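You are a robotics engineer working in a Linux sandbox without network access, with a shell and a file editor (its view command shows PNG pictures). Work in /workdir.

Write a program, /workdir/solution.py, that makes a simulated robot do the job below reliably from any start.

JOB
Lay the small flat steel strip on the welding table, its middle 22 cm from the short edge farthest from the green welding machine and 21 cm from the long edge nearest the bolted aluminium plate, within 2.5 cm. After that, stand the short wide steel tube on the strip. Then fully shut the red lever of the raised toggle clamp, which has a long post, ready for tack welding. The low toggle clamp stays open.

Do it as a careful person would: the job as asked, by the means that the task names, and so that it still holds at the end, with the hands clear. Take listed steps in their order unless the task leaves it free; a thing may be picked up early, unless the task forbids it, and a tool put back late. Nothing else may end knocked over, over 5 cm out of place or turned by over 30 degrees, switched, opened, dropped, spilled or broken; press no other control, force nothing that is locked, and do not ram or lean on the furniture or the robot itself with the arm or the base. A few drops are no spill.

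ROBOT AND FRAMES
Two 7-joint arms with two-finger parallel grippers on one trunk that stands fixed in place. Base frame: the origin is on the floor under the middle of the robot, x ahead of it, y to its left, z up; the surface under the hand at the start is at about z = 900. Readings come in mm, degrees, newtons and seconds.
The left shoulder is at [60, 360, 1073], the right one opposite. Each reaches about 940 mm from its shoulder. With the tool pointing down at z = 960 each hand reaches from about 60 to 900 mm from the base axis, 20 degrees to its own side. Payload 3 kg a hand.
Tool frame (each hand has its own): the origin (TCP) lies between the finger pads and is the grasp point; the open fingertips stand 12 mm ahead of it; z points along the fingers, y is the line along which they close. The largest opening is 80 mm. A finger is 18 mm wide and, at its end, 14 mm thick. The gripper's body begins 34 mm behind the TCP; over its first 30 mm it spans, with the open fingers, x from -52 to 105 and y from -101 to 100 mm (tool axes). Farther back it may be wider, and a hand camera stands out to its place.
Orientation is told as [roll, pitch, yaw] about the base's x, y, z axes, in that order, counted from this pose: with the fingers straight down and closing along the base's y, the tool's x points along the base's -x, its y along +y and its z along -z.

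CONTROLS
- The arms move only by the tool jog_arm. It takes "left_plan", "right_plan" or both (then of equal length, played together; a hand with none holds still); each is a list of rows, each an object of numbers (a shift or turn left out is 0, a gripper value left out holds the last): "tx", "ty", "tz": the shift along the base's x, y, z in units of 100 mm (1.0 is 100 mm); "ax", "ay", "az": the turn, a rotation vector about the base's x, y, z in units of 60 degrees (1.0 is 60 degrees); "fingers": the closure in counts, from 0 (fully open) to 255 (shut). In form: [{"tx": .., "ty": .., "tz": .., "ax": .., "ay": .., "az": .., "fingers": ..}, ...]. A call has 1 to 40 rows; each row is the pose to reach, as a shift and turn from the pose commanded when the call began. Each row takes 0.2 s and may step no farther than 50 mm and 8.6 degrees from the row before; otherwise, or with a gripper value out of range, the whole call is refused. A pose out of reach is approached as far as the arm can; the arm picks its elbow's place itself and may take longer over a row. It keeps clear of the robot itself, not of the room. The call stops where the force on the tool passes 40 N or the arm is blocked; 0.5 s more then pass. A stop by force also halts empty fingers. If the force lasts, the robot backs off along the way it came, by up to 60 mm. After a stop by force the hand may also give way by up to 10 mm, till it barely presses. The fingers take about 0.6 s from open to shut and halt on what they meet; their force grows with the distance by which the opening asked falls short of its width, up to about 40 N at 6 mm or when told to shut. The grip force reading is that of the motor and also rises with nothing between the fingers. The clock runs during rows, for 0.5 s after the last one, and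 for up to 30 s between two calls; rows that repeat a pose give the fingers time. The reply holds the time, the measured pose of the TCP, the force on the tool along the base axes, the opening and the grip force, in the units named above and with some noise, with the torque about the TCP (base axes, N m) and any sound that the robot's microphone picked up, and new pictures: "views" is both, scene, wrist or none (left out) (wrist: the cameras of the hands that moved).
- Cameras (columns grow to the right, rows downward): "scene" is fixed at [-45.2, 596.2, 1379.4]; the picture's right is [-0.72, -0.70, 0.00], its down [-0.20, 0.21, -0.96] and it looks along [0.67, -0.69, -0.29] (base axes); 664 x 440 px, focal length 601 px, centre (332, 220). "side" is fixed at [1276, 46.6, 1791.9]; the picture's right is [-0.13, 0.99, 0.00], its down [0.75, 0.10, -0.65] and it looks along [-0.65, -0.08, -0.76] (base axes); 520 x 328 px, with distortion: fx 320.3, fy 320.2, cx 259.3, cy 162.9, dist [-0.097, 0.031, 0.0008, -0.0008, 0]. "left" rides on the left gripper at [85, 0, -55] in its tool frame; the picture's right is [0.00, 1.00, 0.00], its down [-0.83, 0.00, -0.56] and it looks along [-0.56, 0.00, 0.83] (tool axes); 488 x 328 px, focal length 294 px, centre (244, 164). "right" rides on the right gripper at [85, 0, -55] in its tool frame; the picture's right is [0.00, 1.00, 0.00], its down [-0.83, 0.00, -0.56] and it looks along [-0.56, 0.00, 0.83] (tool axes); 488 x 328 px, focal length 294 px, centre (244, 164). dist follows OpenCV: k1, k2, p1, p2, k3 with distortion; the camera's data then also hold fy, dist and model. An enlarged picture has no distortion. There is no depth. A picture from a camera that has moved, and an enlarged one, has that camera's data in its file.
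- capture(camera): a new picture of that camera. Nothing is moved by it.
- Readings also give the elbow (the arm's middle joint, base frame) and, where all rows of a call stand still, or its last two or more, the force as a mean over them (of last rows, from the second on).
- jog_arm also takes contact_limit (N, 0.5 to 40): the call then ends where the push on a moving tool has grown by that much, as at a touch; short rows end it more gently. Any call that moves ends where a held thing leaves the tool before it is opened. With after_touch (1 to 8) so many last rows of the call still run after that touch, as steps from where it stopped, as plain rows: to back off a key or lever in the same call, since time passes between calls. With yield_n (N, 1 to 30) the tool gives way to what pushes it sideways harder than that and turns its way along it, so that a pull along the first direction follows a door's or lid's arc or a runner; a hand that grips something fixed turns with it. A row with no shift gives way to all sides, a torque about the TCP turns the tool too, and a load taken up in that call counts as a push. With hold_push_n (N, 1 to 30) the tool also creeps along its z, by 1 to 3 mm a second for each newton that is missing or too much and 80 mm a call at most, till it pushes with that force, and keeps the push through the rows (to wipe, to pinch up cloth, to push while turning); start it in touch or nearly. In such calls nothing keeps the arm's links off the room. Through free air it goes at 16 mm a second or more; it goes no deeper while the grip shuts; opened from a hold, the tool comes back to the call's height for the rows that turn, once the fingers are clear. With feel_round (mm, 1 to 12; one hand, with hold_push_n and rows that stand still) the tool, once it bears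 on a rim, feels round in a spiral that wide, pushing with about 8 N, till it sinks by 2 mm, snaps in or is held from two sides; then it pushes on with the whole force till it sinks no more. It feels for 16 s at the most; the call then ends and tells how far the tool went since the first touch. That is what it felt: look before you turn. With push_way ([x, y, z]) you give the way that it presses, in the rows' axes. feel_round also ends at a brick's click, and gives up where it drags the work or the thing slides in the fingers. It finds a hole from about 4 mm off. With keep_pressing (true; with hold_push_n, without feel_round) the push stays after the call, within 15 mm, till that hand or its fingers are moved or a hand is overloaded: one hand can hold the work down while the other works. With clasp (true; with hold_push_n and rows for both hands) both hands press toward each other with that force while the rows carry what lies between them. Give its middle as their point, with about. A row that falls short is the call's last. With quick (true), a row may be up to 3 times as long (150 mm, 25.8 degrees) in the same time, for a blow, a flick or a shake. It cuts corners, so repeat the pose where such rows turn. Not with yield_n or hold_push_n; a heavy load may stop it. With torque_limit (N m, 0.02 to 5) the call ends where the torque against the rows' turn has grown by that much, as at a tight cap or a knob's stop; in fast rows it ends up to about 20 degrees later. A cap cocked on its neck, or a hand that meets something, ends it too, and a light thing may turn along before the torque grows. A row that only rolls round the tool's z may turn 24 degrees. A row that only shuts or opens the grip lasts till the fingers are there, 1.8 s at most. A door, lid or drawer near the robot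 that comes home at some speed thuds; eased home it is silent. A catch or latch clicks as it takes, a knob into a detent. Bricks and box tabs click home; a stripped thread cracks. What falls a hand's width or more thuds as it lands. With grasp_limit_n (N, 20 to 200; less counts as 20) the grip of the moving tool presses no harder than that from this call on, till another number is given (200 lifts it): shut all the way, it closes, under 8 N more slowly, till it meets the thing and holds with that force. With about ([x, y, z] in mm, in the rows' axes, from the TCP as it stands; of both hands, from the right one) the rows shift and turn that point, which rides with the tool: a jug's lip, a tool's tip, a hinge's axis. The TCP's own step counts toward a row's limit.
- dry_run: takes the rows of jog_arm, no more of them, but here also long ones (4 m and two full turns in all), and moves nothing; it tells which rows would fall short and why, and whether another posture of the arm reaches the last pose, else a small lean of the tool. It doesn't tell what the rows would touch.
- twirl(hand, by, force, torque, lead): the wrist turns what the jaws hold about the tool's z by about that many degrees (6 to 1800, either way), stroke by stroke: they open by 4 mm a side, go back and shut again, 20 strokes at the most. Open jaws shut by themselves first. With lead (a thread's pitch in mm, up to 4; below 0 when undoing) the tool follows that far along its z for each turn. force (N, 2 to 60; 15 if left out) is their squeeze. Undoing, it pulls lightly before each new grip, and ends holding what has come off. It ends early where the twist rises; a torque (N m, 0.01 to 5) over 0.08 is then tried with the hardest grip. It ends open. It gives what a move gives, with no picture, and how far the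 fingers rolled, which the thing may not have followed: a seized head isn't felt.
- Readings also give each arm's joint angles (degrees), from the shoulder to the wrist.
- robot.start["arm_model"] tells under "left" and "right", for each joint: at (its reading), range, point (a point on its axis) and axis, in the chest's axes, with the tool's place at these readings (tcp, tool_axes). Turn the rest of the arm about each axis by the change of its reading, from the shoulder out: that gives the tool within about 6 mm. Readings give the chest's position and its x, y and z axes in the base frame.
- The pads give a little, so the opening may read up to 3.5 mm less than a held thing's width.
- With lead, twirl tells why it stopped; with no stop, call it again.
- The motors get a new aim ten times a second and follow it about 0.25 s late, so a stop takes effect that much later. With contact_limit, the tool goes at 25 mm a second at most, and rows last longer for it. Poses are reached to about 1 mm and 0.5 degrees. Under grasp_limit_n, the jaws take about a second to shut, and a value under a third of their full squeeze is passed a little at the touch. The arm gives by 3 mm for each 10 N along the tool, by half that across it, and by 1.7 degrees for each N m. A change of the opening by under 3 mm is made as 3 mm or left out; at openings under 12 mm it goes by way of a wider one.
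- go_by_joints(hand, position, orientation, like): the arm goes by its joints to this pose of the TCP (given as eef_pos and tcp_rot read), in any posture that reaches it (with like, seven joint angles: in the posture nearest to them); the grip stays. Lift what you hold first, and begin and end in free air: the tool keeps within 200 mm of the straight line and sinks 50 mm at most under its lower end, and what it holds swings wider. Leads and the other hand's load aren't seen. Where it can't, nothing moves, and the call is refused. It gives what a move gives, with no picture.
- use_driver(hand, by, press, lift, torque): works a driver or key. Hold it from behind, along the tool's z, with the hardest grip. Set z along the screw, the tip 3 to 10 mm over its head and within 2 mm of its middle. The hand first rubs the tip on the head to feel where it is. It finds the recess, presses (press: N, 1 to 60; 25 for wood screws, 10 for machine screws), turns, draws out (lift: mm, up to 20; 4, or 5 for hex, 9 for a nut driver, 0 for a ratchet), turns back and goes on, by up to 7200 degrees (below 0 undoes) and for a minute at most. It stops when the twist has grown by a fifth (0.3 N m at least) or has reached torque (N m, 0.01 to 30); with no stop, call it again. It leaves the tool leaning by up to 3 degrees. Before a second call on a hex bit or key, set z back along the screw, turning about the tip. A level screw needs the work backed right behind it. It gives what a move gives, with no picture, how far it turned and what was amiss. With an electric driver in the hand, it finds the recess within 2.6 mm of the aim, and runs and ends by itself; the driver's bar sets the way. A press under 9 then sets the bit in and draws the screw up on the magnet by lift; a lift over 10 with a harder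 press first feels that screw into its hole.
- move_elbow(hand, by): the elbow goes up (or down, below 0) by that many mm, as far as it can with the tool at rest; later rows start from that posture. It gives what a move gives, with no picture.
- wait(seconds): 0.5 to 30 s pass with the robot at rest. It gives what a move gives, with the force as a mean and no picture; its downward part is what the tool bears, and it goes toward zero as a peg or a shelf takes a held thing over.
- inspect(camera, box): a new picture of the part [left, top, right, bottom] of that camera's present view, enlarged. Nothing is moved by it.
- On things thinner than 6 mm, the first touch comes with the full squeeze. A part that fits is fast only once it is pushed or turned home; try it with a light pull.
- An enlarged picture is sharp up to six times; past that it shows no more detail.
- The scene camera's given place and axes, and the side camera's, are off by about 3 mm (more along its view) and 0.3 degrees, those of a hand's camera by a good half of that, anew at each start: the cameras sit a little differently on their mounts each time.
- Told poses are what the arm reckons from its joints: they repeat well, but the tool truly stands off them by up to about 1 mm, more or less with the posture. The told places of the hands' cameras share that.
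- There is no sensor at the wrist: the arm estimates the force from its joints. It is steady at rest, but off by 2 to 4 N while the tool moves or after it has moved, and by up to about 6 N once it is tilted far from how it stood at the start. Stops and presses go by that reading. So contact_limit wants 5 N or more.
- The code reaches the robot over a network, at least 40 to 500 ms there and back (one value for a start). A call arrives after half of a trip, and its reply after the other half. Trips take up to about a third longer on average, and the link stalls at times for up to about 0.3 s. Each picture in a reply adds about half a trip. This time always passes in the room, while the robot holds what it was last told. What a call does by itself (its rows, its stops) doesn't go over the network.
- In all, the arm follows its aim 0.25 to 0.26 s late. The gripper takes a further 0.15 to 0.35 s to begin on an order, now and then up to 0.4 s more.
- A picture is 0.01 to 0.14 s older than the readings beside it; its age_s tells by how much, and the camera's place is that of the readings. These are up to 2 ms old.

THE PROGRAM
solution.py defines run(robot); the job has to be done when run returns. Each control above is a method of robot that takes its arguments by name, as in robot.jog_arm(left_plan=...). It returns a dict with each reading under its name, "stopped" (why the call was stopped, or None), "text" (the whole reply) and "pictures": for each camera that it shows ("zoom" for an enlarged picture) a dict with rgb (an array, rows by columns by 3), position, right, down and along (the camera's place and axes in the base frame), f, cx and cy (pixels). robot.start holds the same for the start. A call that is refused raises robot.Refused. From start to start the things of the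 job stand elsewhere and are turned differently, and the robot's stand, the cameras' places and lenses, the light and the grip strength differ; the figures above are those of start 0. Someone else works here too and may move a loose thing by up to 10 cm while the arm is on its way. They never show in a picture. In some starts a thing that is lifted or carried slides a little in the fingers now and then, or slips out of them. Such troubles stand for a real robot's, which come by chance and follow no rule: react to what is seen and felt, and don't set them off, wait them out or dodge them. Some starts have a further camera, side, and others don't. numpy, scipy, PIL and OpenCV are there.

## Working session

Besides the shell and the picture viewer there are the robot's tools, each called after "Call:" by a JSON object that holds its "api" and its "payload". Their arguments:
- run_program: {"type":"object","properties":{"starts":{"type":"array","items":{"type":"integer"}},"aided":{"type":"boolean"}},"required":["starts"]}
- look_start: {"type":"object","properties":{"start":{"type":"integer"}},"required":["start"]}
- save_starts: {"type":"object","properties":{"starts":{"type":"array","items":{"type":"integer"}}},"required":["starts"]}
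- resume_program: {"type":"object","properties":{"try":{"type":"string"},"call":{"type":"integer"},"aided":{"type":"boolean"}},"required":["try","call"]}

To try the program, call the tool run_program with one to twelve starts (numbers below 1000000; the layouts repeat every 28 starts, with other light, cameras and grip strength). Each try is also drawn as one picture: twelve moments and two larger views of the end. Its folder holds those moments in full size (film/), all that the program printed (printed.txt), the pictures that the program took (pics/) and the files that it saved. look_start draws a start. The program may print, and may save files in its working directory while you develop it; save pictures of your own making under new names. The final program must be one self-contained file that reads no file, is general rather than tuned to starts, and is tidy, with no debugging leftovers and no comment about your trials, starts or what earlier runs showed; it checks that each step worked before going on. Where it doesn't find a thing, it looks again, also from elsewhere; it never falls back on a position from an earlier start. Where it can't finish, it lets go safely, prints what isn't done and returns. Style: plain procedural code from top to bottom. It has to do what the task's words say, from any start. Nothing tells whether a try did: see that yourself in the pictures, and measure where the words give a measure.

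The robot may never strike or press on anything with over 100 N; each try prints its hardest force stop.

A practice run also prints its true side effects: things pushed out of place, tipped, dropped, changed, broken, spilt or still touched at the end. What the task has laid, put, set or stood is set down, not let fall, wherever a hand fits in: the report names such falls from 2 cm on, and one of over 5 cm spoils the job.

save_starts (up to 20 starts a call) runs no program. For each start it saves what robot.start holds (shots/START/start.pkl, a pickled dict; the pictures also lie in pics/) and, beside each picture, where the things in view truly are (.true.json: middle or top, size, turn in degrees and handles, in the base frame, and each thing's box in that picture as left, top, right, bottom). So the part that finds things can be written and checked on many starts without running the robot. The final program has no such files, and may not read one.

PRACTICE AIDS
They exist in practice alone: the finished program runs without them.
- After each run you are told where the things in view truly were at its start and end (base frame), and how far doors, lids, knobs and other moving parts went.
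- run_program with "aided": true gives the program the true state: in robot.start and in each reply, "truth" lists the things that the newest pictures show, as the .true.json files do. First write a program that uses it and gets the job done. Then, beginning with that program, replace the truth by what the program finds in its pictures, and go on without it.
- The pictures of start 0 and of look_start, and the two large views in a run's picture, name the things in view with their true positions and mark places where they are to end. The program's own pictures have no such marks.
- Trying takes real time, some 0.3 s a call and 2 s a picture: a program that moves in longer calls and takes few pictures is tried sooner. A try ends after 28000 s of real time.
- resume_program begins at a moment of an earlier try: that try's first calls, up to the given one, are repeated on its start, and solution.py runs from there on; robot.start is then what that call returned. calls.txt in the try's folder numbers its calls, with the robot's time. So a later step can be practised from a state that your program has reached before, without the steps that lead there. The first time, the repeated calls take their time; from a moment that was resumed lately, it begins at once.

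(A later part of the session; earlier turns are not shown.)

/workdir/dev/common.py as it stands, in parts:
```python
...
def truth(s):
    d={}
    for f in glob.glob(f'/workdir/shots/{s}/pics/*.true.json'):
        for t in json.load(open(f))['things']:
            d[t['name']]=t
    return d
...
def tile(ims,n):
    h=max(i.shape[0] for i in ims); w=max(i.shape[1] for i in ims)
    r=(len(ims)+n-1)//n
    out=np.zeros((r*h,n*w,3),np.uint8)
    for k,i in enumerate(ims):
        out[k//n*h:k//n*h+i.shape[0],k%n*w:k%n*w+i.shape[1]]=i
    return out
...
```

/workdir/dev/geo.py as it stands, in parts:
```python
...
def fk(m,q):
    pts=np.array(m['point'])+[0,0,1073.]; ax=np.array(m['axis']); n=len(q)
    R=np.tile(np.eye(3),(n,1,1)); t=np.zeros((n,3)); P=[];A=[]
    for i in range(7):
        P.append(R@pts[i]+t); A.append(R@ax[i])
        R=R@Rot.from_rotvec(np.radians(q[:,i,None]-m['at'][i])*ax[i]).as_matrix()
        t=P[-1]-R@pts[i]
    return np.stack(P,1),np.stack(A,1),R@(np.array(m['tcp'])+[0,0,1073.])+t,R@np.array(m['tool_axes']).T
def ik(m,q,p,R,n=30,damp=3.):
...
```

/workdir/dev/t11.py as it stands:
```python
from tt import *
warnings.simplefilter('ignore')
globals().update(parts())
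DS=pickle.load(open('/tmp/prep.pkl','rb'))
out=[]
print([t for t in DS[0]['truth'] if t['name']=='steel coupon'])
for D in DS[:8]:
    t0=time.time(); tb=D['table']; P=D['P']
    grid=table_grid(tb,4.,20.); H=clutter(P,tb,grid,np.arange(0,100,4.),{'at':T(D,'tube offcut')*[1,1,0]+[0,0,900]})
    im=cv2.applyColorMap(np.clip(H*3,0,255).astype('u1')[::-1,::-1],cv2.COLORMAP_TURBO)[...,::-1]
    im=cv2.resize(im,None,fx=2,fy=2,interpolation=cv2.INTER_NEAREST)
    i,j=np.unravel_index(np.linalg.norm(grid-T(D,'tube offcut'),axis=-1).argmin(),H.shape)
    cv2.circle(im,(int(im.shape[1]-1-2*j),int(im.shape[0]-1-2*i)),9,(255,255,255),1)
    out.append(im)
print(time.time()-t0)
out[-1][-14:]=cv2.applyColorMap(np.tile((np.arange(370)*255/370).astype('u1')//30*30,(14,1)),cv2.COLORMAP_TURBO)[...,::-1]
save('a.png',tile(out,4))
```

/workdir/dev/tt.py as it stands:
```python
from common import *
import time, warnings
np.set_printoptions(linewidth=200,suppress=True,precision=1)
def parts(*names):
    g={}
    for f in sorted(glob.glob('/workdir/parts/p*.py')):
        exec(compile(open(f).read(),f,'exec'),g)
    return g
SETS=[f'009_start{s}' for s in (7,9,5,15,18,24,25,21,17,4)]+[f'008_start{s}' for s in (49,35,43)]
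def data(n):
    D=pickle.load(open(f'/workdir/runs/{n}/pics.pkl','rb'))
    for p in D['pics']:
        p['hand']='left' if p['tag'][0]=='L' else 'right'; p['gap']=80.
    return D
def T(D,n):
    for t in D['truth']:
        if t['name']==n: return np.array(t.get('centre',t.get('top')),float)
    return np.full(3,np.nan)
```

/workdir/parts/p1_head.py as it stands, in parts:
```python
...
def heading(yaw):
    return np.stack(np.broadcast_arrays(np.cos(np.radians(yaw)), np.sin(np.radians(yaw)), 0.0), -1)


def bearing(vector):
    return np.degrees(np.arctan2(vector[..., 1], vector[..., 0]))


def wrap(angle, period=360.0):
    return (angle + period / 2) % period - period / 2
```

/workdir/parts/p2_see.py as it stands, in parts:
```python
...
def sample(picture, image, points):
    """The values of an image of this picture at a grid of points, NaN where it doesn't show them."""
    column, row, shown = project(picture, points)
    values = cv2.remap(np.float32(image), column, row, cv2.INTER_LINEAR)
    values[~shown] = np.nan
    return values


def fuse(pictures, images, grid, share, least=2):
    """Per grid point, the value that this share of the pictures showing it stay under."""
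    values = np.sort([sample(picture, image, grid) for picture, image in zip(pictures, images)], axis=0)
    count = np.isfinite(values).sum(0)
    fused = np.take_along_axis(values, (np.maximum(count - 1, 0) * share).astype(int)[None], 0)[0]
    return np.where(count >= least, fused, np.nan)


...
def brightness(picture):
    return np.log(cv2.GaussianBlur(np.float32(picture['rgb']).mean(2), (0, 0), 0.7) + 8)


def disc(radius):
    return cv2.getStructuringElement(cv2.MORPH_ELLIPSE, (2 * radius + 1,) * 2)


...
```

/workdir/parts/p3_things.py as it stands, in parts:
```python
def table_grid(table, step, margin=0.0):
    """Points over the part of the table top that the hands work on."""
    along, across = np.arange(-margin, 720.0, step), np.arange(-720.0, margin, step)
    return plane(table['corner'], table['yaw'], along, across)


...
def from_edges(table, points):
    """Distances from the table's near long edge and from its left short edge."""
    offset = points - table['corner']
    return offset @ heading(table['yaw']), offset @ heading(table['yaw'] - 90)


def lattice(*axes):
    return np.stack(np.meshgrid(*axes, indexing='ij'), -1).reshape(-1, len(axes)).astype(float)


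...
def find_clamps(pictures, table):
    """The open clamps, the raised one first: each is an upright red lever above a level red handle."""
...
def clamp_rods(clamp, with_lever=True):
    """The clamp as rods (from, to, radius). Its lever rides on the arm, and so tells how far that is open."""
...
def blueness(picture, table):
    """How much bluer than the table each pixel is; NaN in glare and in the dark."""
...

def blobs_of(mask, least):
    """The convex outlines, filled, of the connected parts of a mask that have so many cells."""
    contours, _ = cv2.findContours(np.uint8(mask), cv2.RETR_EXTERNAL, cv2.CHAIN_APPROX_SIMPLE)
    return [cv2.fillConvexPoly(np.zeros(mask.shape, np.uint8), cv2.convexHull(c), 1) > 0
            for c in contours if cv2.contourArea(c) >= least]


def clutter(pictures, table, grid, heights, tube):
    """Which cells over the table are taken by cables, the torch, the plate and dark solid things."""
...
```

View /workdir/view/a.png

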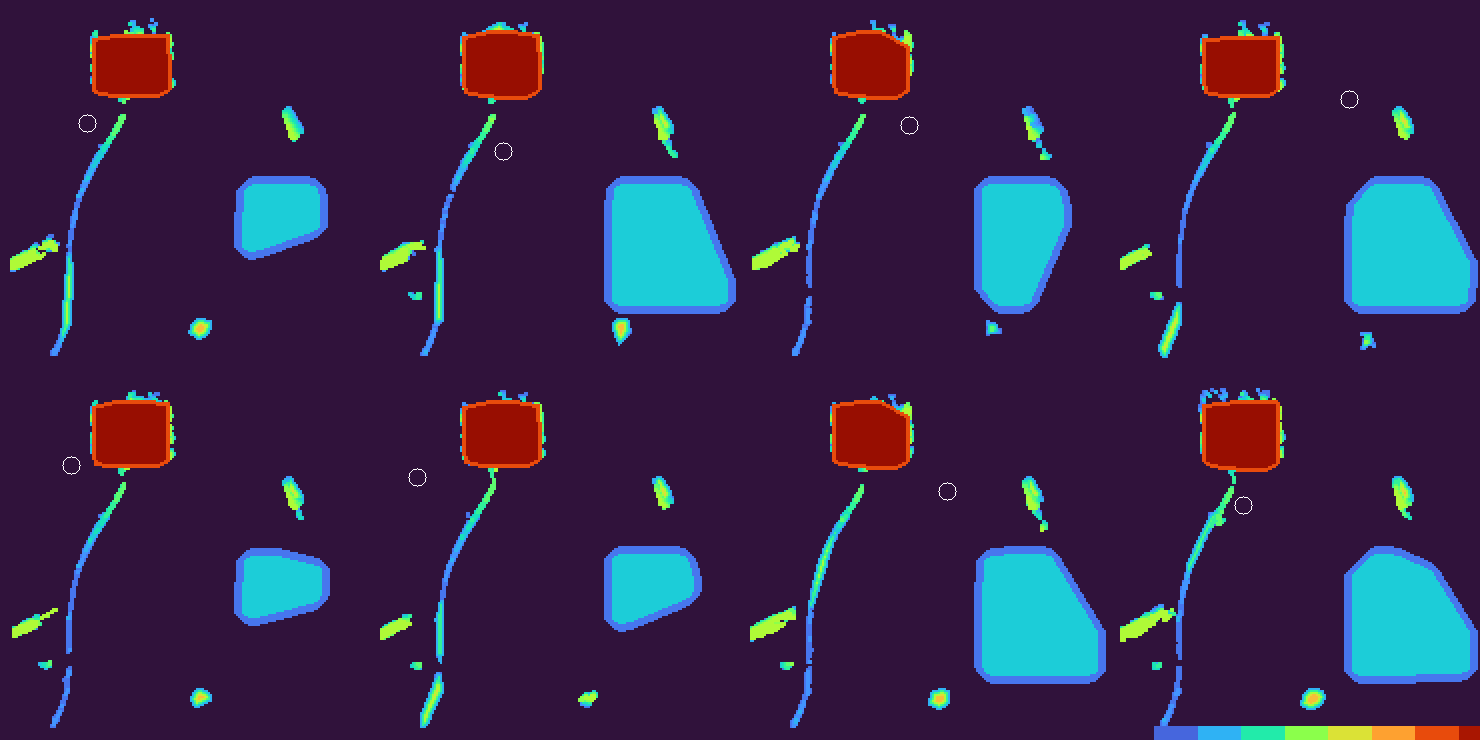

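```bash
cd /workdir/dev && python - <<'E'
s=open('../parts/p3_things.py').read()
a=s.index("def blobs_of")
s=s[:a]+'''def opened(mask, radius):
    return cv2.morphologyEx(np.uint8(mask), cv2.MORPH_OPEN, disc(radius)) > 0


def filled_blobs(mask, least):
    """The convex outlines, filled, of those connected parts of a mask that have so many cells."""
    contours, _ = cv2.findContours(np.uint8(mask), cv2.RETR_EXTERNAL, cv2.CHAIN_APPROX_SIMPLE)
    filled = np.zeros(mask.shape, np.uint8)
    for contour in contours:
        if cv2.contourArea(contour) >= least:
            cv2.fillConvexPoly(filled, cv2.convexHull(contour), 1)
    return filled > 0


def clutter_heights(pictures, table, grid, tube):
    """The height of what lies at each point of a 4 mm grid, leaving out the strip and the tube."""
    slim, dark, glare = [], [], []
    for picture in pictures:
        scale = picture['f'] / (picture['position'][2] - table['z'])
        light = brightness(picture)
        usual = np.nanpercentile(sample(picture, light, table_grid(table, 8.0)), 35)
        rgb = cv2.GaussianBlur(np.float32(picture['rgb']), (0, 0), 1.0)
        coloured = np.float32(np.ptp(rgb, axis=2) / (rgb.max(2) + 15) > 0.4)
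        dark.append(np.maximum(usual - cv2.morphologyEx(light, cv2.MORPH_OPEN, disc(int(7 * scale))), coloured))
        narrow = cv2.morphologyEx(light, cv2.MORPH_BLACKHAT, disc(int(20 * scale)))
        slim.append(np.maximum(narrow, dark[-1] - 0.2))
        glare.append(np.float32(rgb.max(2) > 215))
    used = np.minimum(*from_edges(table, grid)) > 4
    used &= np.linalg.norm(grid - tube['at'], axis=-1) > TUBE_RADIUS + 8

    heights = np.arange(8.0, 48.0, 4.0)
    leads = np.array([(fuse(pictures, slim, grid + z * UP, 0.2) > 0.3) & used for z in heights])
    leads = ndimage.binary_opening(leads, np.ones((2, 2, 2)))
    labels, _ = ndimage.label(leads, np.ones((3, 3, 3)))
    leads &= np.bincount(labels.ravel())[labels] >= 100
    top = ndimage.grey_closing((leads * heights[:, None, None]).max(0), 3)

    boxes = (fuse(pictures, dark, grid + 50 * UP, 0.25) > 0.15) & used
    boxes = ndimage.binary_fill_holes(cv2.morphologyEx(np.uint8(boxes), cv2.MORPH_CLOSE, disc(3)))
    boxes = filled_blobs(ndimage.binary_opening(boxes, np.ones((9, 9))), 400)
    top = np.maximum(top, 70 * boxes + 12 * ndimage.binary_erosion(boxes, iterations=2))

    apart = used & ~ndimage.binary_dilation(boxes, iterations=8)
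    cones = opened((fuse(pictures, dark, grid + 6 * UP, 0.4, 3) > 0.4) & apart, 4)
    top = np.maximum(top, np.minimum(10 * ndimage.distance_transform_edt(ndimage.binary_dilation(cones)), 56))

    blue = fuse(pictures, [blueness(picture, table) for picture in pictures], grid + 12 * UP, 0.5, 1) > 0.08
    white = fuse(pictures, glare, grid + 12 * UP, 0.25, 1) > 0.5
    plate = filled_blobs(opened((blue | white) & apart, 9), 1500)
    return np.maximum(top, 12 * ndimage.binary_dilation(plate) + 12 * ndimage.binary_erosion(plate, iterations=3))

'''
open('../parts/p3_things.py','w').write(s)
s=open('t11.py').read()
s=s.replace("clutter(P,tb,grid,np.arange(0,100,4.),","clutter_heights(P,tb,grid,").replace("DS[:8]","DS[:12]").replace("print([t for","#")
open('t11.py','w').write(s)
E
python t11.py
```

```text
0.8406383991241455
```

View /workdir/view/a.png

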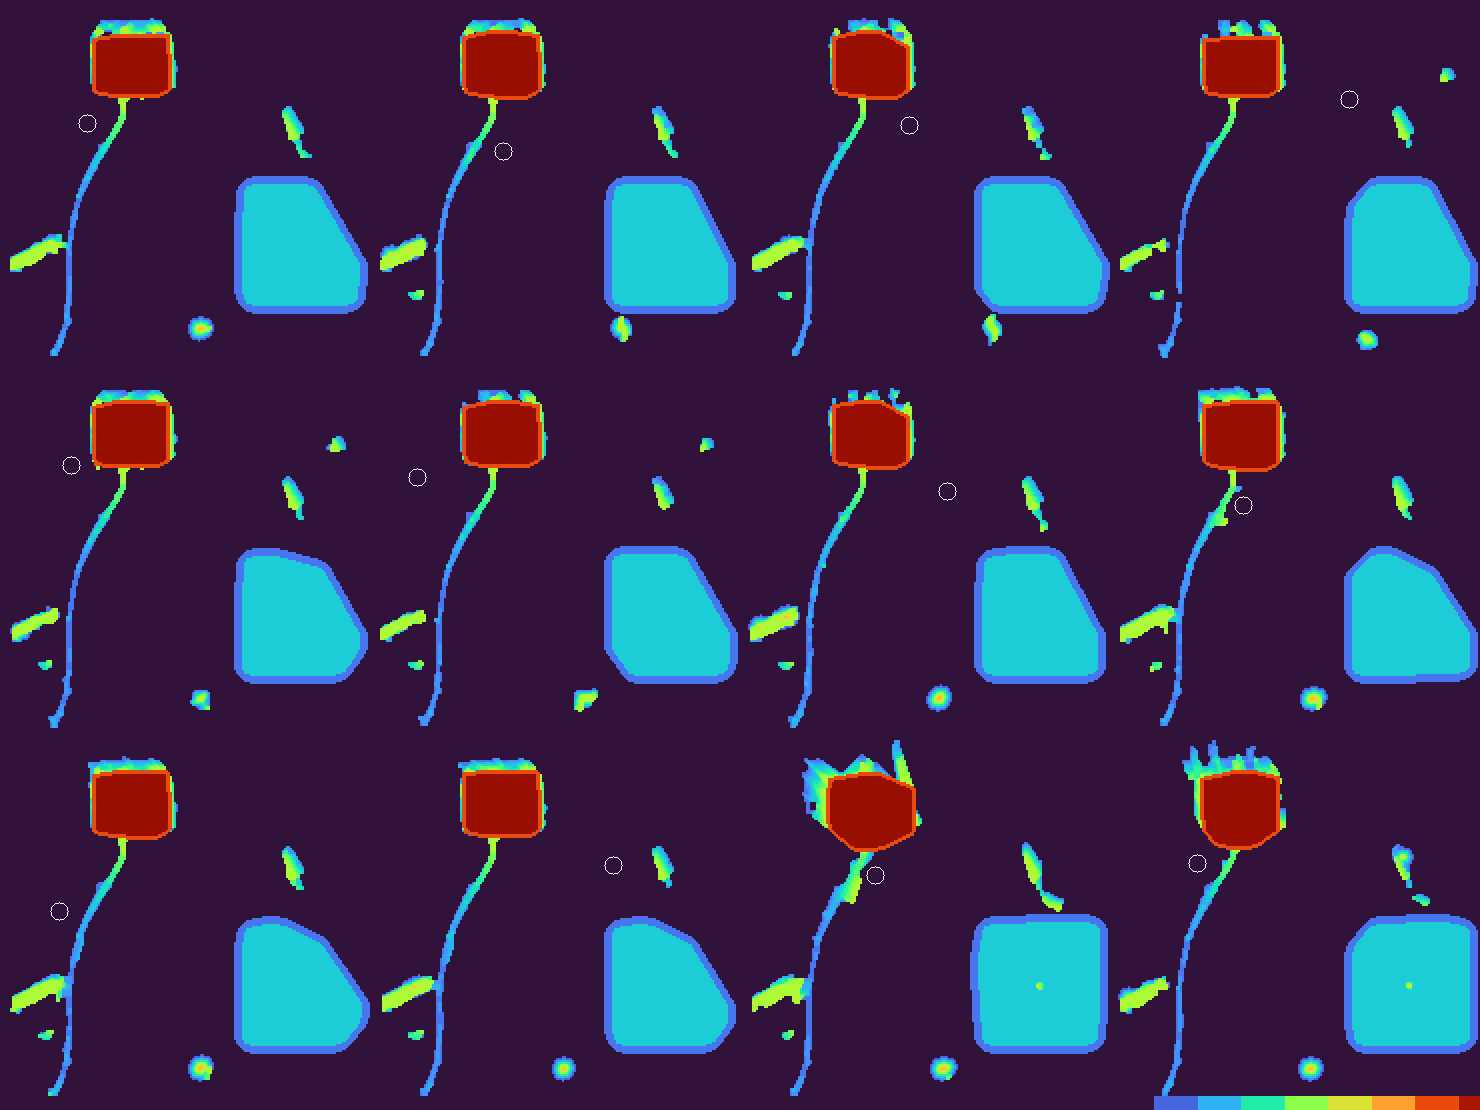

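```bash
cd /workdir/dev && cat > ../parts/p4_plan.py <<'E'

CELL = 4.0


def room_field(pictures, table, tube, clamps):
    """The distance to the nearest obstacle, for cells over and round the table."""
    grid = table_grid(table, CELL, 200.0)
    heights = np.arange(0.0, 360.0, CELL)
    top = clutter_heights(pictures, table, grid, tube)
    solid = (heights <= top[..., None]) & (top[..., None] > 0)
    field = {'origin': grid[0, 0], 'axes': np.array([heading(table['yaw']), heading(table['yaw'] + 90), UP]),
             'distance': np.float32(ndimage.distance_transform_edt(~solid, sampling=CELL))}
    return with_rods(field, [rod for clamp in clamps for rod in clamp_rods(clamp)])


def with_rods(field, rods):
    distance = field['distance'].copy()
    for start, end, radius in rods:
        start, end = (np.array([start, end]) - field['origin']) @ field['axes'].T
        low = np.clip((np.minimum(start, end) - 130) // CELL, 0, distance.shape).astype(int)
        high = np.clip((np.maximum(start, end) + 130) // CELL, 0, distance.shape).astype(int)
        box = tuple(slice(a, b) for a, b in zip(low, high))
        offset = np.moveaxis(np.mgrid[box], 0, -1) * CELL - start
        share = np.clip(offset @ (end - start) / max(np.sum((end - start) ** 2), 1e-9), 0, 1)
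        distance[box] = np.minimum(distance[box], np.linalg.norm(offset - share[..., None] * (end - start), axis=-1) - radius)
    return dict(field, distance=distance)


def room_at(field, points):
    cells = np.moveaxis((points - field['origin']) @ field['axes'].T / CELL, -1, 0)
    return ndimage.map_coordinates(field['distance'], cells, order=1, mode='nearest')


# ---------------------------------------------------------------- the arms

def balls(radius, *axes):
    centres = lattice(*axes)
    return np.c_[centres, np.full(len(centres), radius)]


# The right hand without its fingers, as balls (x, y, z, radius) in the tool frame.
HAND_BALLS = np.vstack([
    balls(14, (-7, 7), np.linspace(-88, 88, 11), (-48,)), balls(27, (0,), np.linspace(-75, 75, 7), (-68, -88)),
    balls(8, (-44,), (-8, 8), (-54, -74)), balls(1, (-51,), (-15, 15), (-46, -81)),
    balls(15, (94,), (0,), (-66,)), balls(1, (97,), (-13, 13), (-50,)), balls(1, (110,), (-13, 13), (-71,)),
    balls(9, (40, 55, 70), (0,), (-83,)), balls(46, (0,), (0,), np.linspace(-125, -245, 7)),
    balls(26, (0,), (-66, -45), (-132,))])
# The right forearm, as balls (back from the wrist, along the wrist's axis, radius).
FOREARM_BALLS = np.array([(0, 0, 49), (0, 42, 49), (0, 84, 49), (50, 92, 38), (100, 85, 33), (150, 72, 33),
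                          (195, 40, 45), (240, 0, 58), (300, 0, 58), (370, 0, 70)], float)


def tool_axes(pose):
    turns = np.asarray(pose, float)[..., 3:5] * [1, -1]
    axes = Rotation.from_euler('ZY', turns.reshape(-1, 2), degrees=True).as_matrix() @ FINGERS_DOWN
    return axes.reshape(*turns.shape[:-1], 3, 3)


def forward(arm, angles):
    """For sets of joint angles: a point on each joint's axis, the axes, the TCP and the tool's axes."""
    turn, shift = np.tile(np.eye(3), (len(angles), 1, 1)), np.zeros((len(angles), 3))
    points, axes = [], []
    for k, (point, axis) in enumerate(zip(arm['point'], arm['axis'])):
        points.append(turn @ point + shift)
        axes.append(turn @ axis)
        turn = turn @ Rotation.from_rotvec((angles[:, k, None] - arm['at'][k]) * axis, degrees=True).as_matrix()
        shift = points[-1] - turn @ point
    return np.stack(points, 1), np.stack(axes, 1), turn @ arm['tcp'] + shift, turn @ arm['tool_axes'].T


def solve(arm, angles, poses, rounds):
    """The joint angles that the arm takes to reach poses from these angles, and how far it falls short."""
    wanted = tool_axes(poses)
    for turn in range(rounds + 1):
        points, axes, tcp, tool = forward(arm, angles)
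        error = np.c_[poses[:, :3] - tcp, 200 * Rotation.from_matrix(wanted @ tool.transpose(0, 2, 1)).as_rotvec()]
        if turn == rounds:
            return angles, np.linalg.norm(error, axis=1), points, axes
        moves = np.concatenate([np.cross(axes, tcp[:, None] - points), 200 * axes], 2)
        damped = moves.transpose(0, 2, 1) @ moves + 25 * np.eye(6)
        step = np.degrees(moves @ np.linalg.solve(damped, error[..., None]))[..., 0]
        step /= np.maximum(1, np.abs(step).max(1, keepdims=True) / 15)
        angles = np.clip(angles + step, arm['range'][:, 0] + 3, arm['range'][:, 1] - 3)


def sweep(arm, field, angles, start, end, steps, gap, load=None):
    """Move many trial arms from one pose to the next: their last angles, least clearance and shortfall."""
    side = 1 if arm['hand'] == 'right' else -1
    poses = start + (end - start) * np.linspace(0, 1, steps + 1)[1:, None, None]
    forearms, short = [], 0.0
    for pose in poses:
        angles, error, points, axes = solve(arm, angles, pose, 3)
        short = np.maximum(short, error)
        forearms.append(points[:, 5, None] + side * (FOREARM_BALLS[:, 1, None] * axes[:, 5, None]
                                                     - FOREARM_BALLS[:, 0, None] * axes[:, 4, None]))
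    if field is None:
        return angles, None, short
    tool = tool_axes(poses).swapaxes(-1, -2)
    body = np.concatenate([forearms, poses[..., None, :3] + HAND_BALLS[:, :3] * [1, side, 1] @ tool], 2)
    radii = np.r_[FOREARM_BALLS[:, 2], HAND_BALLS[:, 3]]
    clear = (np.minimum(room_at(field, body), body[..., 2] - field['origin'][2] + 6) - radii).min((0, 2))
    finger = np.array([(0, 7, 5, 8), (0, 8, -6, 9), (0, 13, -17, 11), (0, 16, -27, 12)], float)
    tips = np.tile(np.vstack([finger, finger * [1, -1, 1, 1]]), (len(angles), 1, 1))
    tips[..., 1] += np.sign(tips[..., 1]) * np.reshape(gap, (-1, 1)) / 2
    tips = tips if load is None else np.concatenate([tips, load], 1)
    tips_clear = room_at(field, poses[..., None, :3] + tips[..., :3] @ tool) - tips[..., 3]
    return angles, np.minimum(clear, tips_clear.min((0, 2)) + 2), short


def risk(clear, short):
    return 30 * np.exp(-np.maximum(clear, 0) / 7) + 5 * np.maximum(-clear, 0) + 15 * np.maximum(short - 0.3, 0)


def search(judge, mean, spread, low, high, rounds, count=160):
    """The best parameters that a cross-entropy search finds, with what judge tells about them."""
    random = np.random.default_rng(0)
    mean, spread = np.array(mean, float), np.array(spread, float)
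    kept = np.clip(mean, low, high)[None]
    for _ in range(rounds):
        trials = np.vstack([kept, np.clip(mean + spread * random.normal(size=(count, len(mean))), low, high)])
        verdict = judge(trials)
        order = np.argsort(verdict['cost'])[:count // 8]
        mean, spread = trials[order].mean(0), 0.7 * trials[order].std(0) + 0.33 * spread
        kept = trials[order[:6]]
    return dict({key: value[order[0]] for key, value in verdict.items()}, values=kept[0])


def plan_travel(arm, field, angles, start, end, gap):
    """A way for the empty hand, over two poses between, that keeps the whole arm clear."""
    turn = np.abs(end - start)[3:].max()

    def judge(vias):
        ways = np.stack(np.broadcast_arrays(start, vias[:, :5], vias[:, 5:], end), 1)
        joints, cost, clears, worst = np.tile(angles, (len(vias), 1)), 0.0, [], 0.0
        for k, steps in enumerate((10, 12 + int(turn / 20), 10)):
            joints, clear, short = sweep(arm, field, joints, ways[:, k], ways[:, k + 1], steps, gap)
            legs = ways[:, k + 1] - ways[:, k]
            stride = np.linalg.norm(legs * [1, 1, 1, 2, 2], axis=1) / steps
            cost = cost + risk(clear - 0.25 * stride, short) + risk(clear / 3, 0) / 6 + stride * steps / 100
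            clears.append(clear)
            worst = np.maximum(worst, short)
        lowest = ways[:, 1:3, 2].min(1) - field['origin'][2]
        return {'cost': cost + np.maximum(45 - lowest, 0), 'ways': ways[:, 1:], 'clears': np.stack(clears, 1), 'short': worst}

    def backed(pose, share):
        via = start + (end - start) * share
        rise = np.clip(field['origin'][2] + 280 - pose[2], 0, 110)
        via[:3] = (via[:3] + pose[:3]) / 2 + rise * (0.6 * UP - 0.6 * tool_axes(pose)[:, 2])
        return via

    mean = np.r_[backed(start, 0.15), backed(end, 0.85)]
    reach = np.tile([400, 400, 400, 120, 60], 2)
    best = None
    for spread, rounds in ((0.06, 3), (0.2, 10)):
        plan = search(judge, mean, spread * reach, mean - reach, mean + reach, rounds, 64 if best is None else 160)
        best = plan if best is None or plan['cost'] < best['cost'] else best
        if best['clears'].min() > 25 and best['short'] < 1:
            break
    return best


# ---------------------------------------------------------------- picking and placing

def load_balls(kind):
    """A thing as balls (ahead, left, up, radius) from the middle of its foot."""
    if kind == 'strip':
        return balls(4, np.linspace(-56, 56, 7), (-21, 21), (3,))
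    return np.vstack([np.c_[14 * heading(np.arange(0, 360, 45))[:, :2], np.full((8, 2), 5)], [(0, 0, 19, 19)]])


def plan_transfer(arm, field, angles, start, kind, thing, goal, yaw, pitch, rounds, earlier=None):
    """Choose the grasp, the way in, the carry, the setting down and the way out together.

    yaw and pitch tell round which grasp to search. goal holds the place and how freely it may be missed.
    """
    strip = kind == 'strip'
    on_top = pitch < 0
    ahead = -1.0 if on_top else 1.0
    shape = load_balls(kind)
    # name: (first guess, spread, lowest, highest)
    free = {'yaw': (yaw, 0 if strip else 30, yaw - 110, yaw + 110),
            'pitch': (pitch, 12, -68, -5) if on_top else (pitch, 10, -5, 40),
            'offset': (20, 20, -45, 45) if strip else (1, 3, -4, 6),
            'height': (0, 0, 0, 0) if strip else (22, 4, 14, 31),
            'gap': (72, 0, 72, 72) if strip else (60, 5, 50, 68),
            'way_in': (60, 20, 15, 95), 'way_out': (50, 20, 10, 95), 'lift': (18, 12, 10, 60),
            'turn': (0, 40, -130, 130), 'miss_x': (0, goal['slack'] / 2, -goal['slack'], goal['slack']),
            'miss_y': (0, goal['slack'] / 2, -goal['slack'], goal['slack']),
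            'x1': (0, 30, -150, 150), 'y1': (0, 30, -150, 150), 'yaw1': (0, 15, -60, 60), 'up1': (0, 10, -50, 50),
            'x2': (0, 30, -150, 150), 'y2': (0, 30, -150, 150), 'yaw2': (0, 15, -60, 60), 'up2': (0, 10, -50, 50)}
    mean, spread, low, high = np.array(list(free.values()), float).T
    if earlier is not None:
        mean, spread = np.r_[yaw, earlier[1:]], spread * 0.15 * (np.arange(len(mean)) > 1)

    def judge(trials):
        v = dict(zip(free, trials.T))
        count, tilt = len(trials), np.radians(np.abs(v['pitch']))
        height = 12 * np.cos(tilt) + 9 * np.sin(tilt) + 1 if strip else v['height']
        miss = np.c_[v['miss_x'], v['miss_y'], np.zeros(count)]

        def holding(place, yaw, up=0.0):
            return np.c_[place - ahead * v['offset'][:, None] * heading(yaw) + (height + up)[:, None] * UP, yaw, v['pitch']]

        def backed(pose, slope):
            way = heading(pose[:, 3]) * -ahead * np.cos(np.radians(slope))[:, None] + np.sin(np.radians(slope))[:, None] * UP
            return pose + np.c_[65 * way, np.zeros((count, 2))]

        def via(share, k):
            place = thing['at'] + (goal['at'] + miss - thing['at']) * share + np.c_[v['x' + k], v['y' + k], np.zeros(count)]
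            return holding(place, v['yaw'] + v['turn'] * share + v['yaw' + k], np.maximum(v['lift'] + v['up' + k], 10))

        grasp, put = holding(thing['at'], v['yaw']), holding(goal['at'] + miss, v['yaw'] + v['turn'])
        ways = np.stack([backed(grasp, v['way_in']), grasp, holding(thing['at'], v['yaw'], v['lift']), via(0.3, '1'),
                         via(0.7, '2'), put + [0, 0, 10, 0, 0], put, backed(put, v['way_out'])], 1)
        centres = thing['at'] + shape[:, :3] @ np.stack([heading(v['yaw']), heading(v['yaw'] + 90), np.tile(UP, (count, 1))], 1)
        load = np.concatenate([(centres - grasp[:, None, :3]) @ tool_axes(grasp), np.tile(shape[:, 3:], (count, 1, 1))], 2)
        width = STRIP_WIDTH if strip else 2 * TUBE_RADIUS
        joints = np.tile(angles, (count, 1))
        joints = sweep(arm, None, joints, start, ways[:, 0], 3 if earlier is not None else 14, 0)[0]
        cost, clears, worst = 0.0, [], 0.0
        for k, steps in enumerate((5, 2, 6, 8, 6, 1, 5)):
            held = 0 < k < 6
            joints, clear, short = sweep(arm, field, joints, ways[:, k], ways[:, k + 1], steps,
                                         np.full(count, width) if held else v['gap'], load if held else None)
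            stride = np.linalg.norm((ways[:, k + 1] - ways[:, k]) * [1, 1, 1, 2, 2], axis=1)
            cost = cost + risk(clear - 0.1 * stride / steps, short) + stride / 150
            clears.append(clear)
            worst = np.maximum(worst, short)
        cost += (ways[:, 2:5, 2] - grasp[:, 2:3]).sum(1) / 20 + np.linalg.norm(miss, axis=1) * goal['per_mm']
        cost += (v['way_in'] - 60) ** 2 / 1000 + (v['way_out'] - 55) ** 2 / 1000
        if strip:
            cost += (v['offset'] / 14) ** 2 + (v['pitch'] / 12) ** 2
        else:
            bite = TUBE_HEIGHT - (height - 12 * np.cos(tilt) - 9 * np.sin(tilt))
            cost += (v['offset'] / 3) ** 2 + ((62 - v['gap']) / 6) ** 2 + (np.maximum(22 - bite, 0) / 3) ** 2
            cost += np.maximum(bite - 26, 0) * 5
        if goal['rest']:
            for up, wanted in ((15, 75), (90, 120)):
                cost += np.maximum(wanted - room_at(field, goal['at'] + miss + up * UP), 0) / 3
        return {'cost': cost, 'ways': ways, 'clears': np.stack(clears, 1), 'short': worst, 'gap': v['gap']}

    return dict(search(judge, mean, spread, low, high, rounds), hand=arm['hand'], goal=goal)


def grasp_seeds(arm, kind, thing):
    """The (yaw, pitch) pairs to search round: the camera under the fingers, and over them."""
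    side = 1 if arm['hand'] == 'right' else -1
    facing = bearing(thing['at'] - arm['point'][0])
    if kind == 'strip':
        first = facing + side * 45 + wrap(thing['yaw'] - facing - side * 45, 180.0)
        return [(yaw, 10.0) for yaw in (first, first - 180, first + 180) if -110 < side * (yaw - facing) < 200]
    return [(facing + side * 20, 25.0), (facing + side * 180, -45.0), (facing - side * 95, -35.0)]

E
cat > t12.py <<'E'
from tt import *
import sys
warnings.simplefilter('ignore')
globals().update(parts())
DS=pickle.load(open('/tmp/prep.pkl','rb'))
def arms(st):
    o={}
    for h in ('left','right'):
        m={k:np.array(v,float) for k,v in st['arm_model'][h].items() if k in ('at','range','point','axis','tcp','tool_axes')}
        m['point']+=[0,0,1073.]; m['tcp']+=[0,0,1073.]; m['hand']=h; o[h]=m
    return o
def setup(s):
    D=next((D for D in DS if int(D['name'][9:])%28==s and D['name'][:3]=='009'),DS[0])
    tube={'at':T(D,'tube offcut')*[1,1,0]+[0,0,900]}
    F=room_field(D['P'],D['table'],tube,find_clamps(D['P'],D['table']))
    t=truth(s); off=np.array(t['welding table rear corner']['top'])-[650,-60,900]
    F['origin']=F['origin']+off-D['off']; F['origin'][2]=900
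    st=load(s); A=arms(st)
    for h,sg in (('left',1),('right',-1)):
        A[h]['pose']=np.array([420,sg*400,1280,0,0.]); r=st
        q=np.array([st[h+'_joint angles']],float)
        A[h]['q']=sweep(A[h],None,q,np.r_[st[h+'_eef_pos'],0,0][None],A[h]['pose'][None],10,0)[0][0]
    g=lambda n:{'at':np.array(t[n]['centre'],float)*[1,1,0]+[0,0,900],'yaw':90.}
    return F,A,off,g('steel coupon'),g('tube offcut')
def show(tag,p,t0):
    print(tag,p['hand'],'cost %.0f'%p['cost'],'clr',p['clears'].round().astype(int),'short %.1f'%p['short'],p['values'][:11].round().astype(int),'%.0fs'%(time.time()-t0),flush=True)
if __name__=='__main__':
  for s in map(int,sys.argv[1:]):
    F,A,off,strip,tube=setup(s); G=off+[645,0,900.]
    print('--',s,strip['at']-off,tube['at']-off)
    a=A['right']
    for y,p in grasp_seeds(a,'strip',strip):
        t0=time.time(); show('strip',plan_transfer(a,F,a['q'],a['pose'],'strip',strip,{'at':G,'slack':6,'per_mm':.5,'rest':False},y,p,14),t0)
    for y,p in grasp_seeds(a,'tube',tube):
        t0=time.time(); show('tube',plan_transfer(a,F,a['q'],a['pose'],'tube',tube,{'at':G+[0,0,6],'slack':5,'per_mm':.5,'rest':False},y,p,14),t0)
        t0=time.time(); show('stage',plan_transfer(a,F,a['q'],a['pose'],'tube',tube,{'at':G+[90,-120,0],'slack':150,'per_mm':.02,'rest':True},y,p,14),t0)
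E
export OMP_NUM_THREADS=1; python t12.py 0 9
```

```text
-- 0 [604. -51. 900.] [ 960. -194.  900.]
strip right cost 11 clr [31 36 41 41 27 31 34] short 0.0 [ 90  22  22   0  72  59  50  11 -13   0   0] 4s
tube right cost 19 clr [16 26 32 27 27 22 31] short 0.1 [12 36  4 28 61 60 45 20 55  0  0] 5s
stage right cost 20 clr [17 26 33 30 27 17 27] short 0.2 [ 11  36   3  29  63  57  51  19  -4  12 -23] 4s
tube right cost 22 clr [28 33 39 40 21 29 11] short 0.1 [193 -38   1  19  63  46  10  10  39   5  -5] 4s
stage right cost 6 clr [33 38 39 43 43 33 43] short 0.3 [200 -39   0  24  61  58  56  10  19  52 -14] 4s
tube right cost 35 clr [11 25 38 33 14 17 21] short 0.0 [-131  -60    4   27   61   63   44   27   45    5   -5] 4s
stage right cost 12 clr [21 27 31 31 31 21 32] short 0.1 [-137  -50    1   26   61   58   59   11   10   42  -14] 4s
-- 9 [ 648. -111.  900.] [854. -27. 900.]
strip right cost 18 clr [19 27 35 51 24 25 32] short 0.0 [90 12 38  0 72 60 49 17 -4  0  0] 4s
tube right cost 29 clr [11 11 22 27 29 20 30] short 0.0 [75 35  6 24 61 71 48 10 -2  0  0] 4s
stage right cost 24 clr [10 16 20 46 38 30 34] short 0.0 [ 37  18   0  26  60  83  46  18   4  78 -22] 4s
tube right cost 108 clr [ 0  5  6 33 18 26  5] short 0.0 [186 -38  -4  23  59  63  10  19  31   2  -4] 5s
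stage right cost 23 clr [11 17 23 45 56 58 51] short 0.0 [216 -19  -2  27  63  81  32  27 -18  97 -33] 5s
tube right cost 33 clr [12 20 30 31 15 18 23] short 0.0 [-107  -59    5   27   62   67   41   17   22    5   -5] 5s
stage right cost 17 clr [16 16 29 32 31 22 30] short 0.0 [-107  -48    3   24   62   58   60   10   62  -27   -8] 4s
```

```bash
cd /workdir/dev && cat > t13.py <<'E'
from t12 import *
for s in map(int,sys.argv[1:]):
    F,A,off,strip,tube=setup(s); G=off+[645,0,900.]
    a=A['right']; f=lambda p:'%s c%.0f m%.0f y%.0f p%.0f o%.0f h%.0f%s'%(p['hand'][0],p['cost'],p['clears'].min(),*p['values'][:4],' SHORT%.0f'%p['short'] if p['short']>1 else '')
    best=lambda L:min(L,key=lambda p:p['cost'])
    o=[f(best([plan_transfer(a,F,a['q'],a['pose'],'strip',strip,{'at':G,'slack':6,'per_mm':.5,'rest':False},y,p,12) for y,p in grasp_seeds(a,'strip',strip)]))]
    d=best([plan_transfer(a,F,a['q'],a['pose'],'tube',tube,{'at':G+[0,0,6],'slack':5,'per_mm':.5,'rest':False},y,p,12) for y,p in grasp_seeds(a,'tube',tube)]); o.append(f(d))
    if d['clears'].min()<14 or d['short']>1:
      for a in (A['right'],A['left']):
        d=best([plan_transfer(a,F,a['q'],a['pose'],'tube',tube,{'at':G+[90,-120,0],'slack':150,'per_mm':.02,'rest':True},y,p,14) for y,p in grasp_seeds(a,'tube',tube)]); o.append(f(d))
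        if d['clears'].min()>14 and d['short']<1: break
    print(s,(tube['at']-off)[:2].astype(int),' | '.join(o),flush=True)
E
export OMP_NUM_THREADS=1 OPENBLAS_NUM_THREADS=1; (python t13.py $(seq 0 2 27) > /tmp/o1 2>&1 &  python t13.py $(seq 1 2 27) > /tmp/o2 2>&1; wait); sort -n /tmp/o1 /tmp/o2
```

```text
0 [ 960 -194] r c11 m25 y90 p21 o21 h0 | r c19 m16 y11 p36 o3 h28
1 [ 979 -179] r c13 m22 y90 p22 o21 h0 | r c35 m8 y197 p-45 o5 h19 | r c11 m24 y196 p-46 o3 h24
2 [1022 -257] r c12 m27 y90 p22 o21 h0 | r c19 m16 y5 p35 o3 h26
3 [ 936 -180] r c22 m16 y90 p12 o39 h0 | r c13 m22 y38 p30 o1 h24
4 [ 904 -248] r c26 m17 y90 p13 o34 h0 | r c17 m18 y49 p31 o1 h24
5 [ 906 -100] r c11 m26 y90 p22 o21 h0 | r c12 m22 y50 p31 o2 h24
6 [852 -98] r c11 m26 y90 p21 o22 h0 | r c12 m21 y73 p31 o2 h23
7 [907  63] r c11 m26 y90 p21 o22 h0 | r c184 m-9 y-126 p-60 o6 h29 | r c146 m-8 y-126 p-58 o6 h31 | l c320 m-39 y122 p-61 o6 h30
8 [ 859 -225] r c16 m15 y90 p22 o21 h0 | r c13 m22 y-14 p31 o2 h24
9 [854 -27] r c18 m19 y90 p12 o37 h0 | r c29 m10 y75 p34 o5 h23 | r c17 m16 y-107 p-48 o3 h24
10 [ 994 -157] r c82 m-2 y90 p16 o41 h0 | r c14 m21 y66 p31 o2 h23
11 [ 910 -173] r c33 m10 y90 p24 o-4 h0 | r c13 m21 y14 p31 o2 h25
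12 [ 959 -173] r c25 m13 y90 p14 o45 h0 | r c13 m22 y36 p31 o2 h24
13 [826 -33] r c11 m26 y90 p21 o22 h0 | r c12 m22 y94 p31 o1 h24
14 [ 836 -148] r c21 m11 y90 p22 o23 h0 | r c12 m21 y21 p31 o1 h23
15 [ 955 -240] r c16 m20 y90 p20 o21 h0 | r c14 m21 y30 p31 o2 h24
16 [ 887 -148] r c20 m17 y90 p14 o39 h0 | r c13 m20 y28 p30 o0 h24
17 [814 120] r c14 m23 y90 p21 o28 h0 | r c142 m-9 y76 p27 o2 h23 | r c31 m11 y79 p22 o1 h28 | l c82 m2 y-94 p25 o4 h27
18 [965  93] r c20 m19 y90 p14 o27 h0 | r c67 m6 y-8 p27 o5 h31 | r c46 m6 y172 p-23 o6 h28 | l c86 m6 y117 p-53 o3 h26
19 [ 865 -234] r c19 m19 y90 p12 o40 h0 | r c19 m13 y-112 p-30 o1 h19 | r c4 m39 y-112 p-18 o0 h22
20 [ 945 -233] r c30 m11 y90 p8 o45 h0 | r c14 m20 y26 p30 o1 h24
21 [883 -31] r c17 m23 y90 p20 o36 h0 | r c42 m7 y48 p38 o6 h28 | r c28 m10 y-123 p-48 o6 h25 | l c3443 m-31 y-24 p40 o6 h25 SHORT78
22 [ 956 -208] r c13 m29 y90 p21 o26 h0 | r c13 m21 y14 p31 o2 h24
23 [ 828 -151] r c19 m19 y90 p12 o39 h0 | r c12 m20 y20 p31 o0 h23
24 [940 142] r c15 m21 y90 p18 o20 h0 | r c31 m10 y81 p28 o-1 h24 | r c13 m28 y74 p14 o-1 h24
25 [ 913 -177] r c34 m9 y90 p24 o45 h0 | r c13 m20 y16 p31 o2 h23
26 [ 860 -228] r c12 m27 y90 p22 o22 h0 | r c13 m20 y-18 p30 o1 h24
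27 [ 918 -249] r c19 m20 y90 p11 o40 h0 | r c17 m17 y40 p31 o1 h24
```

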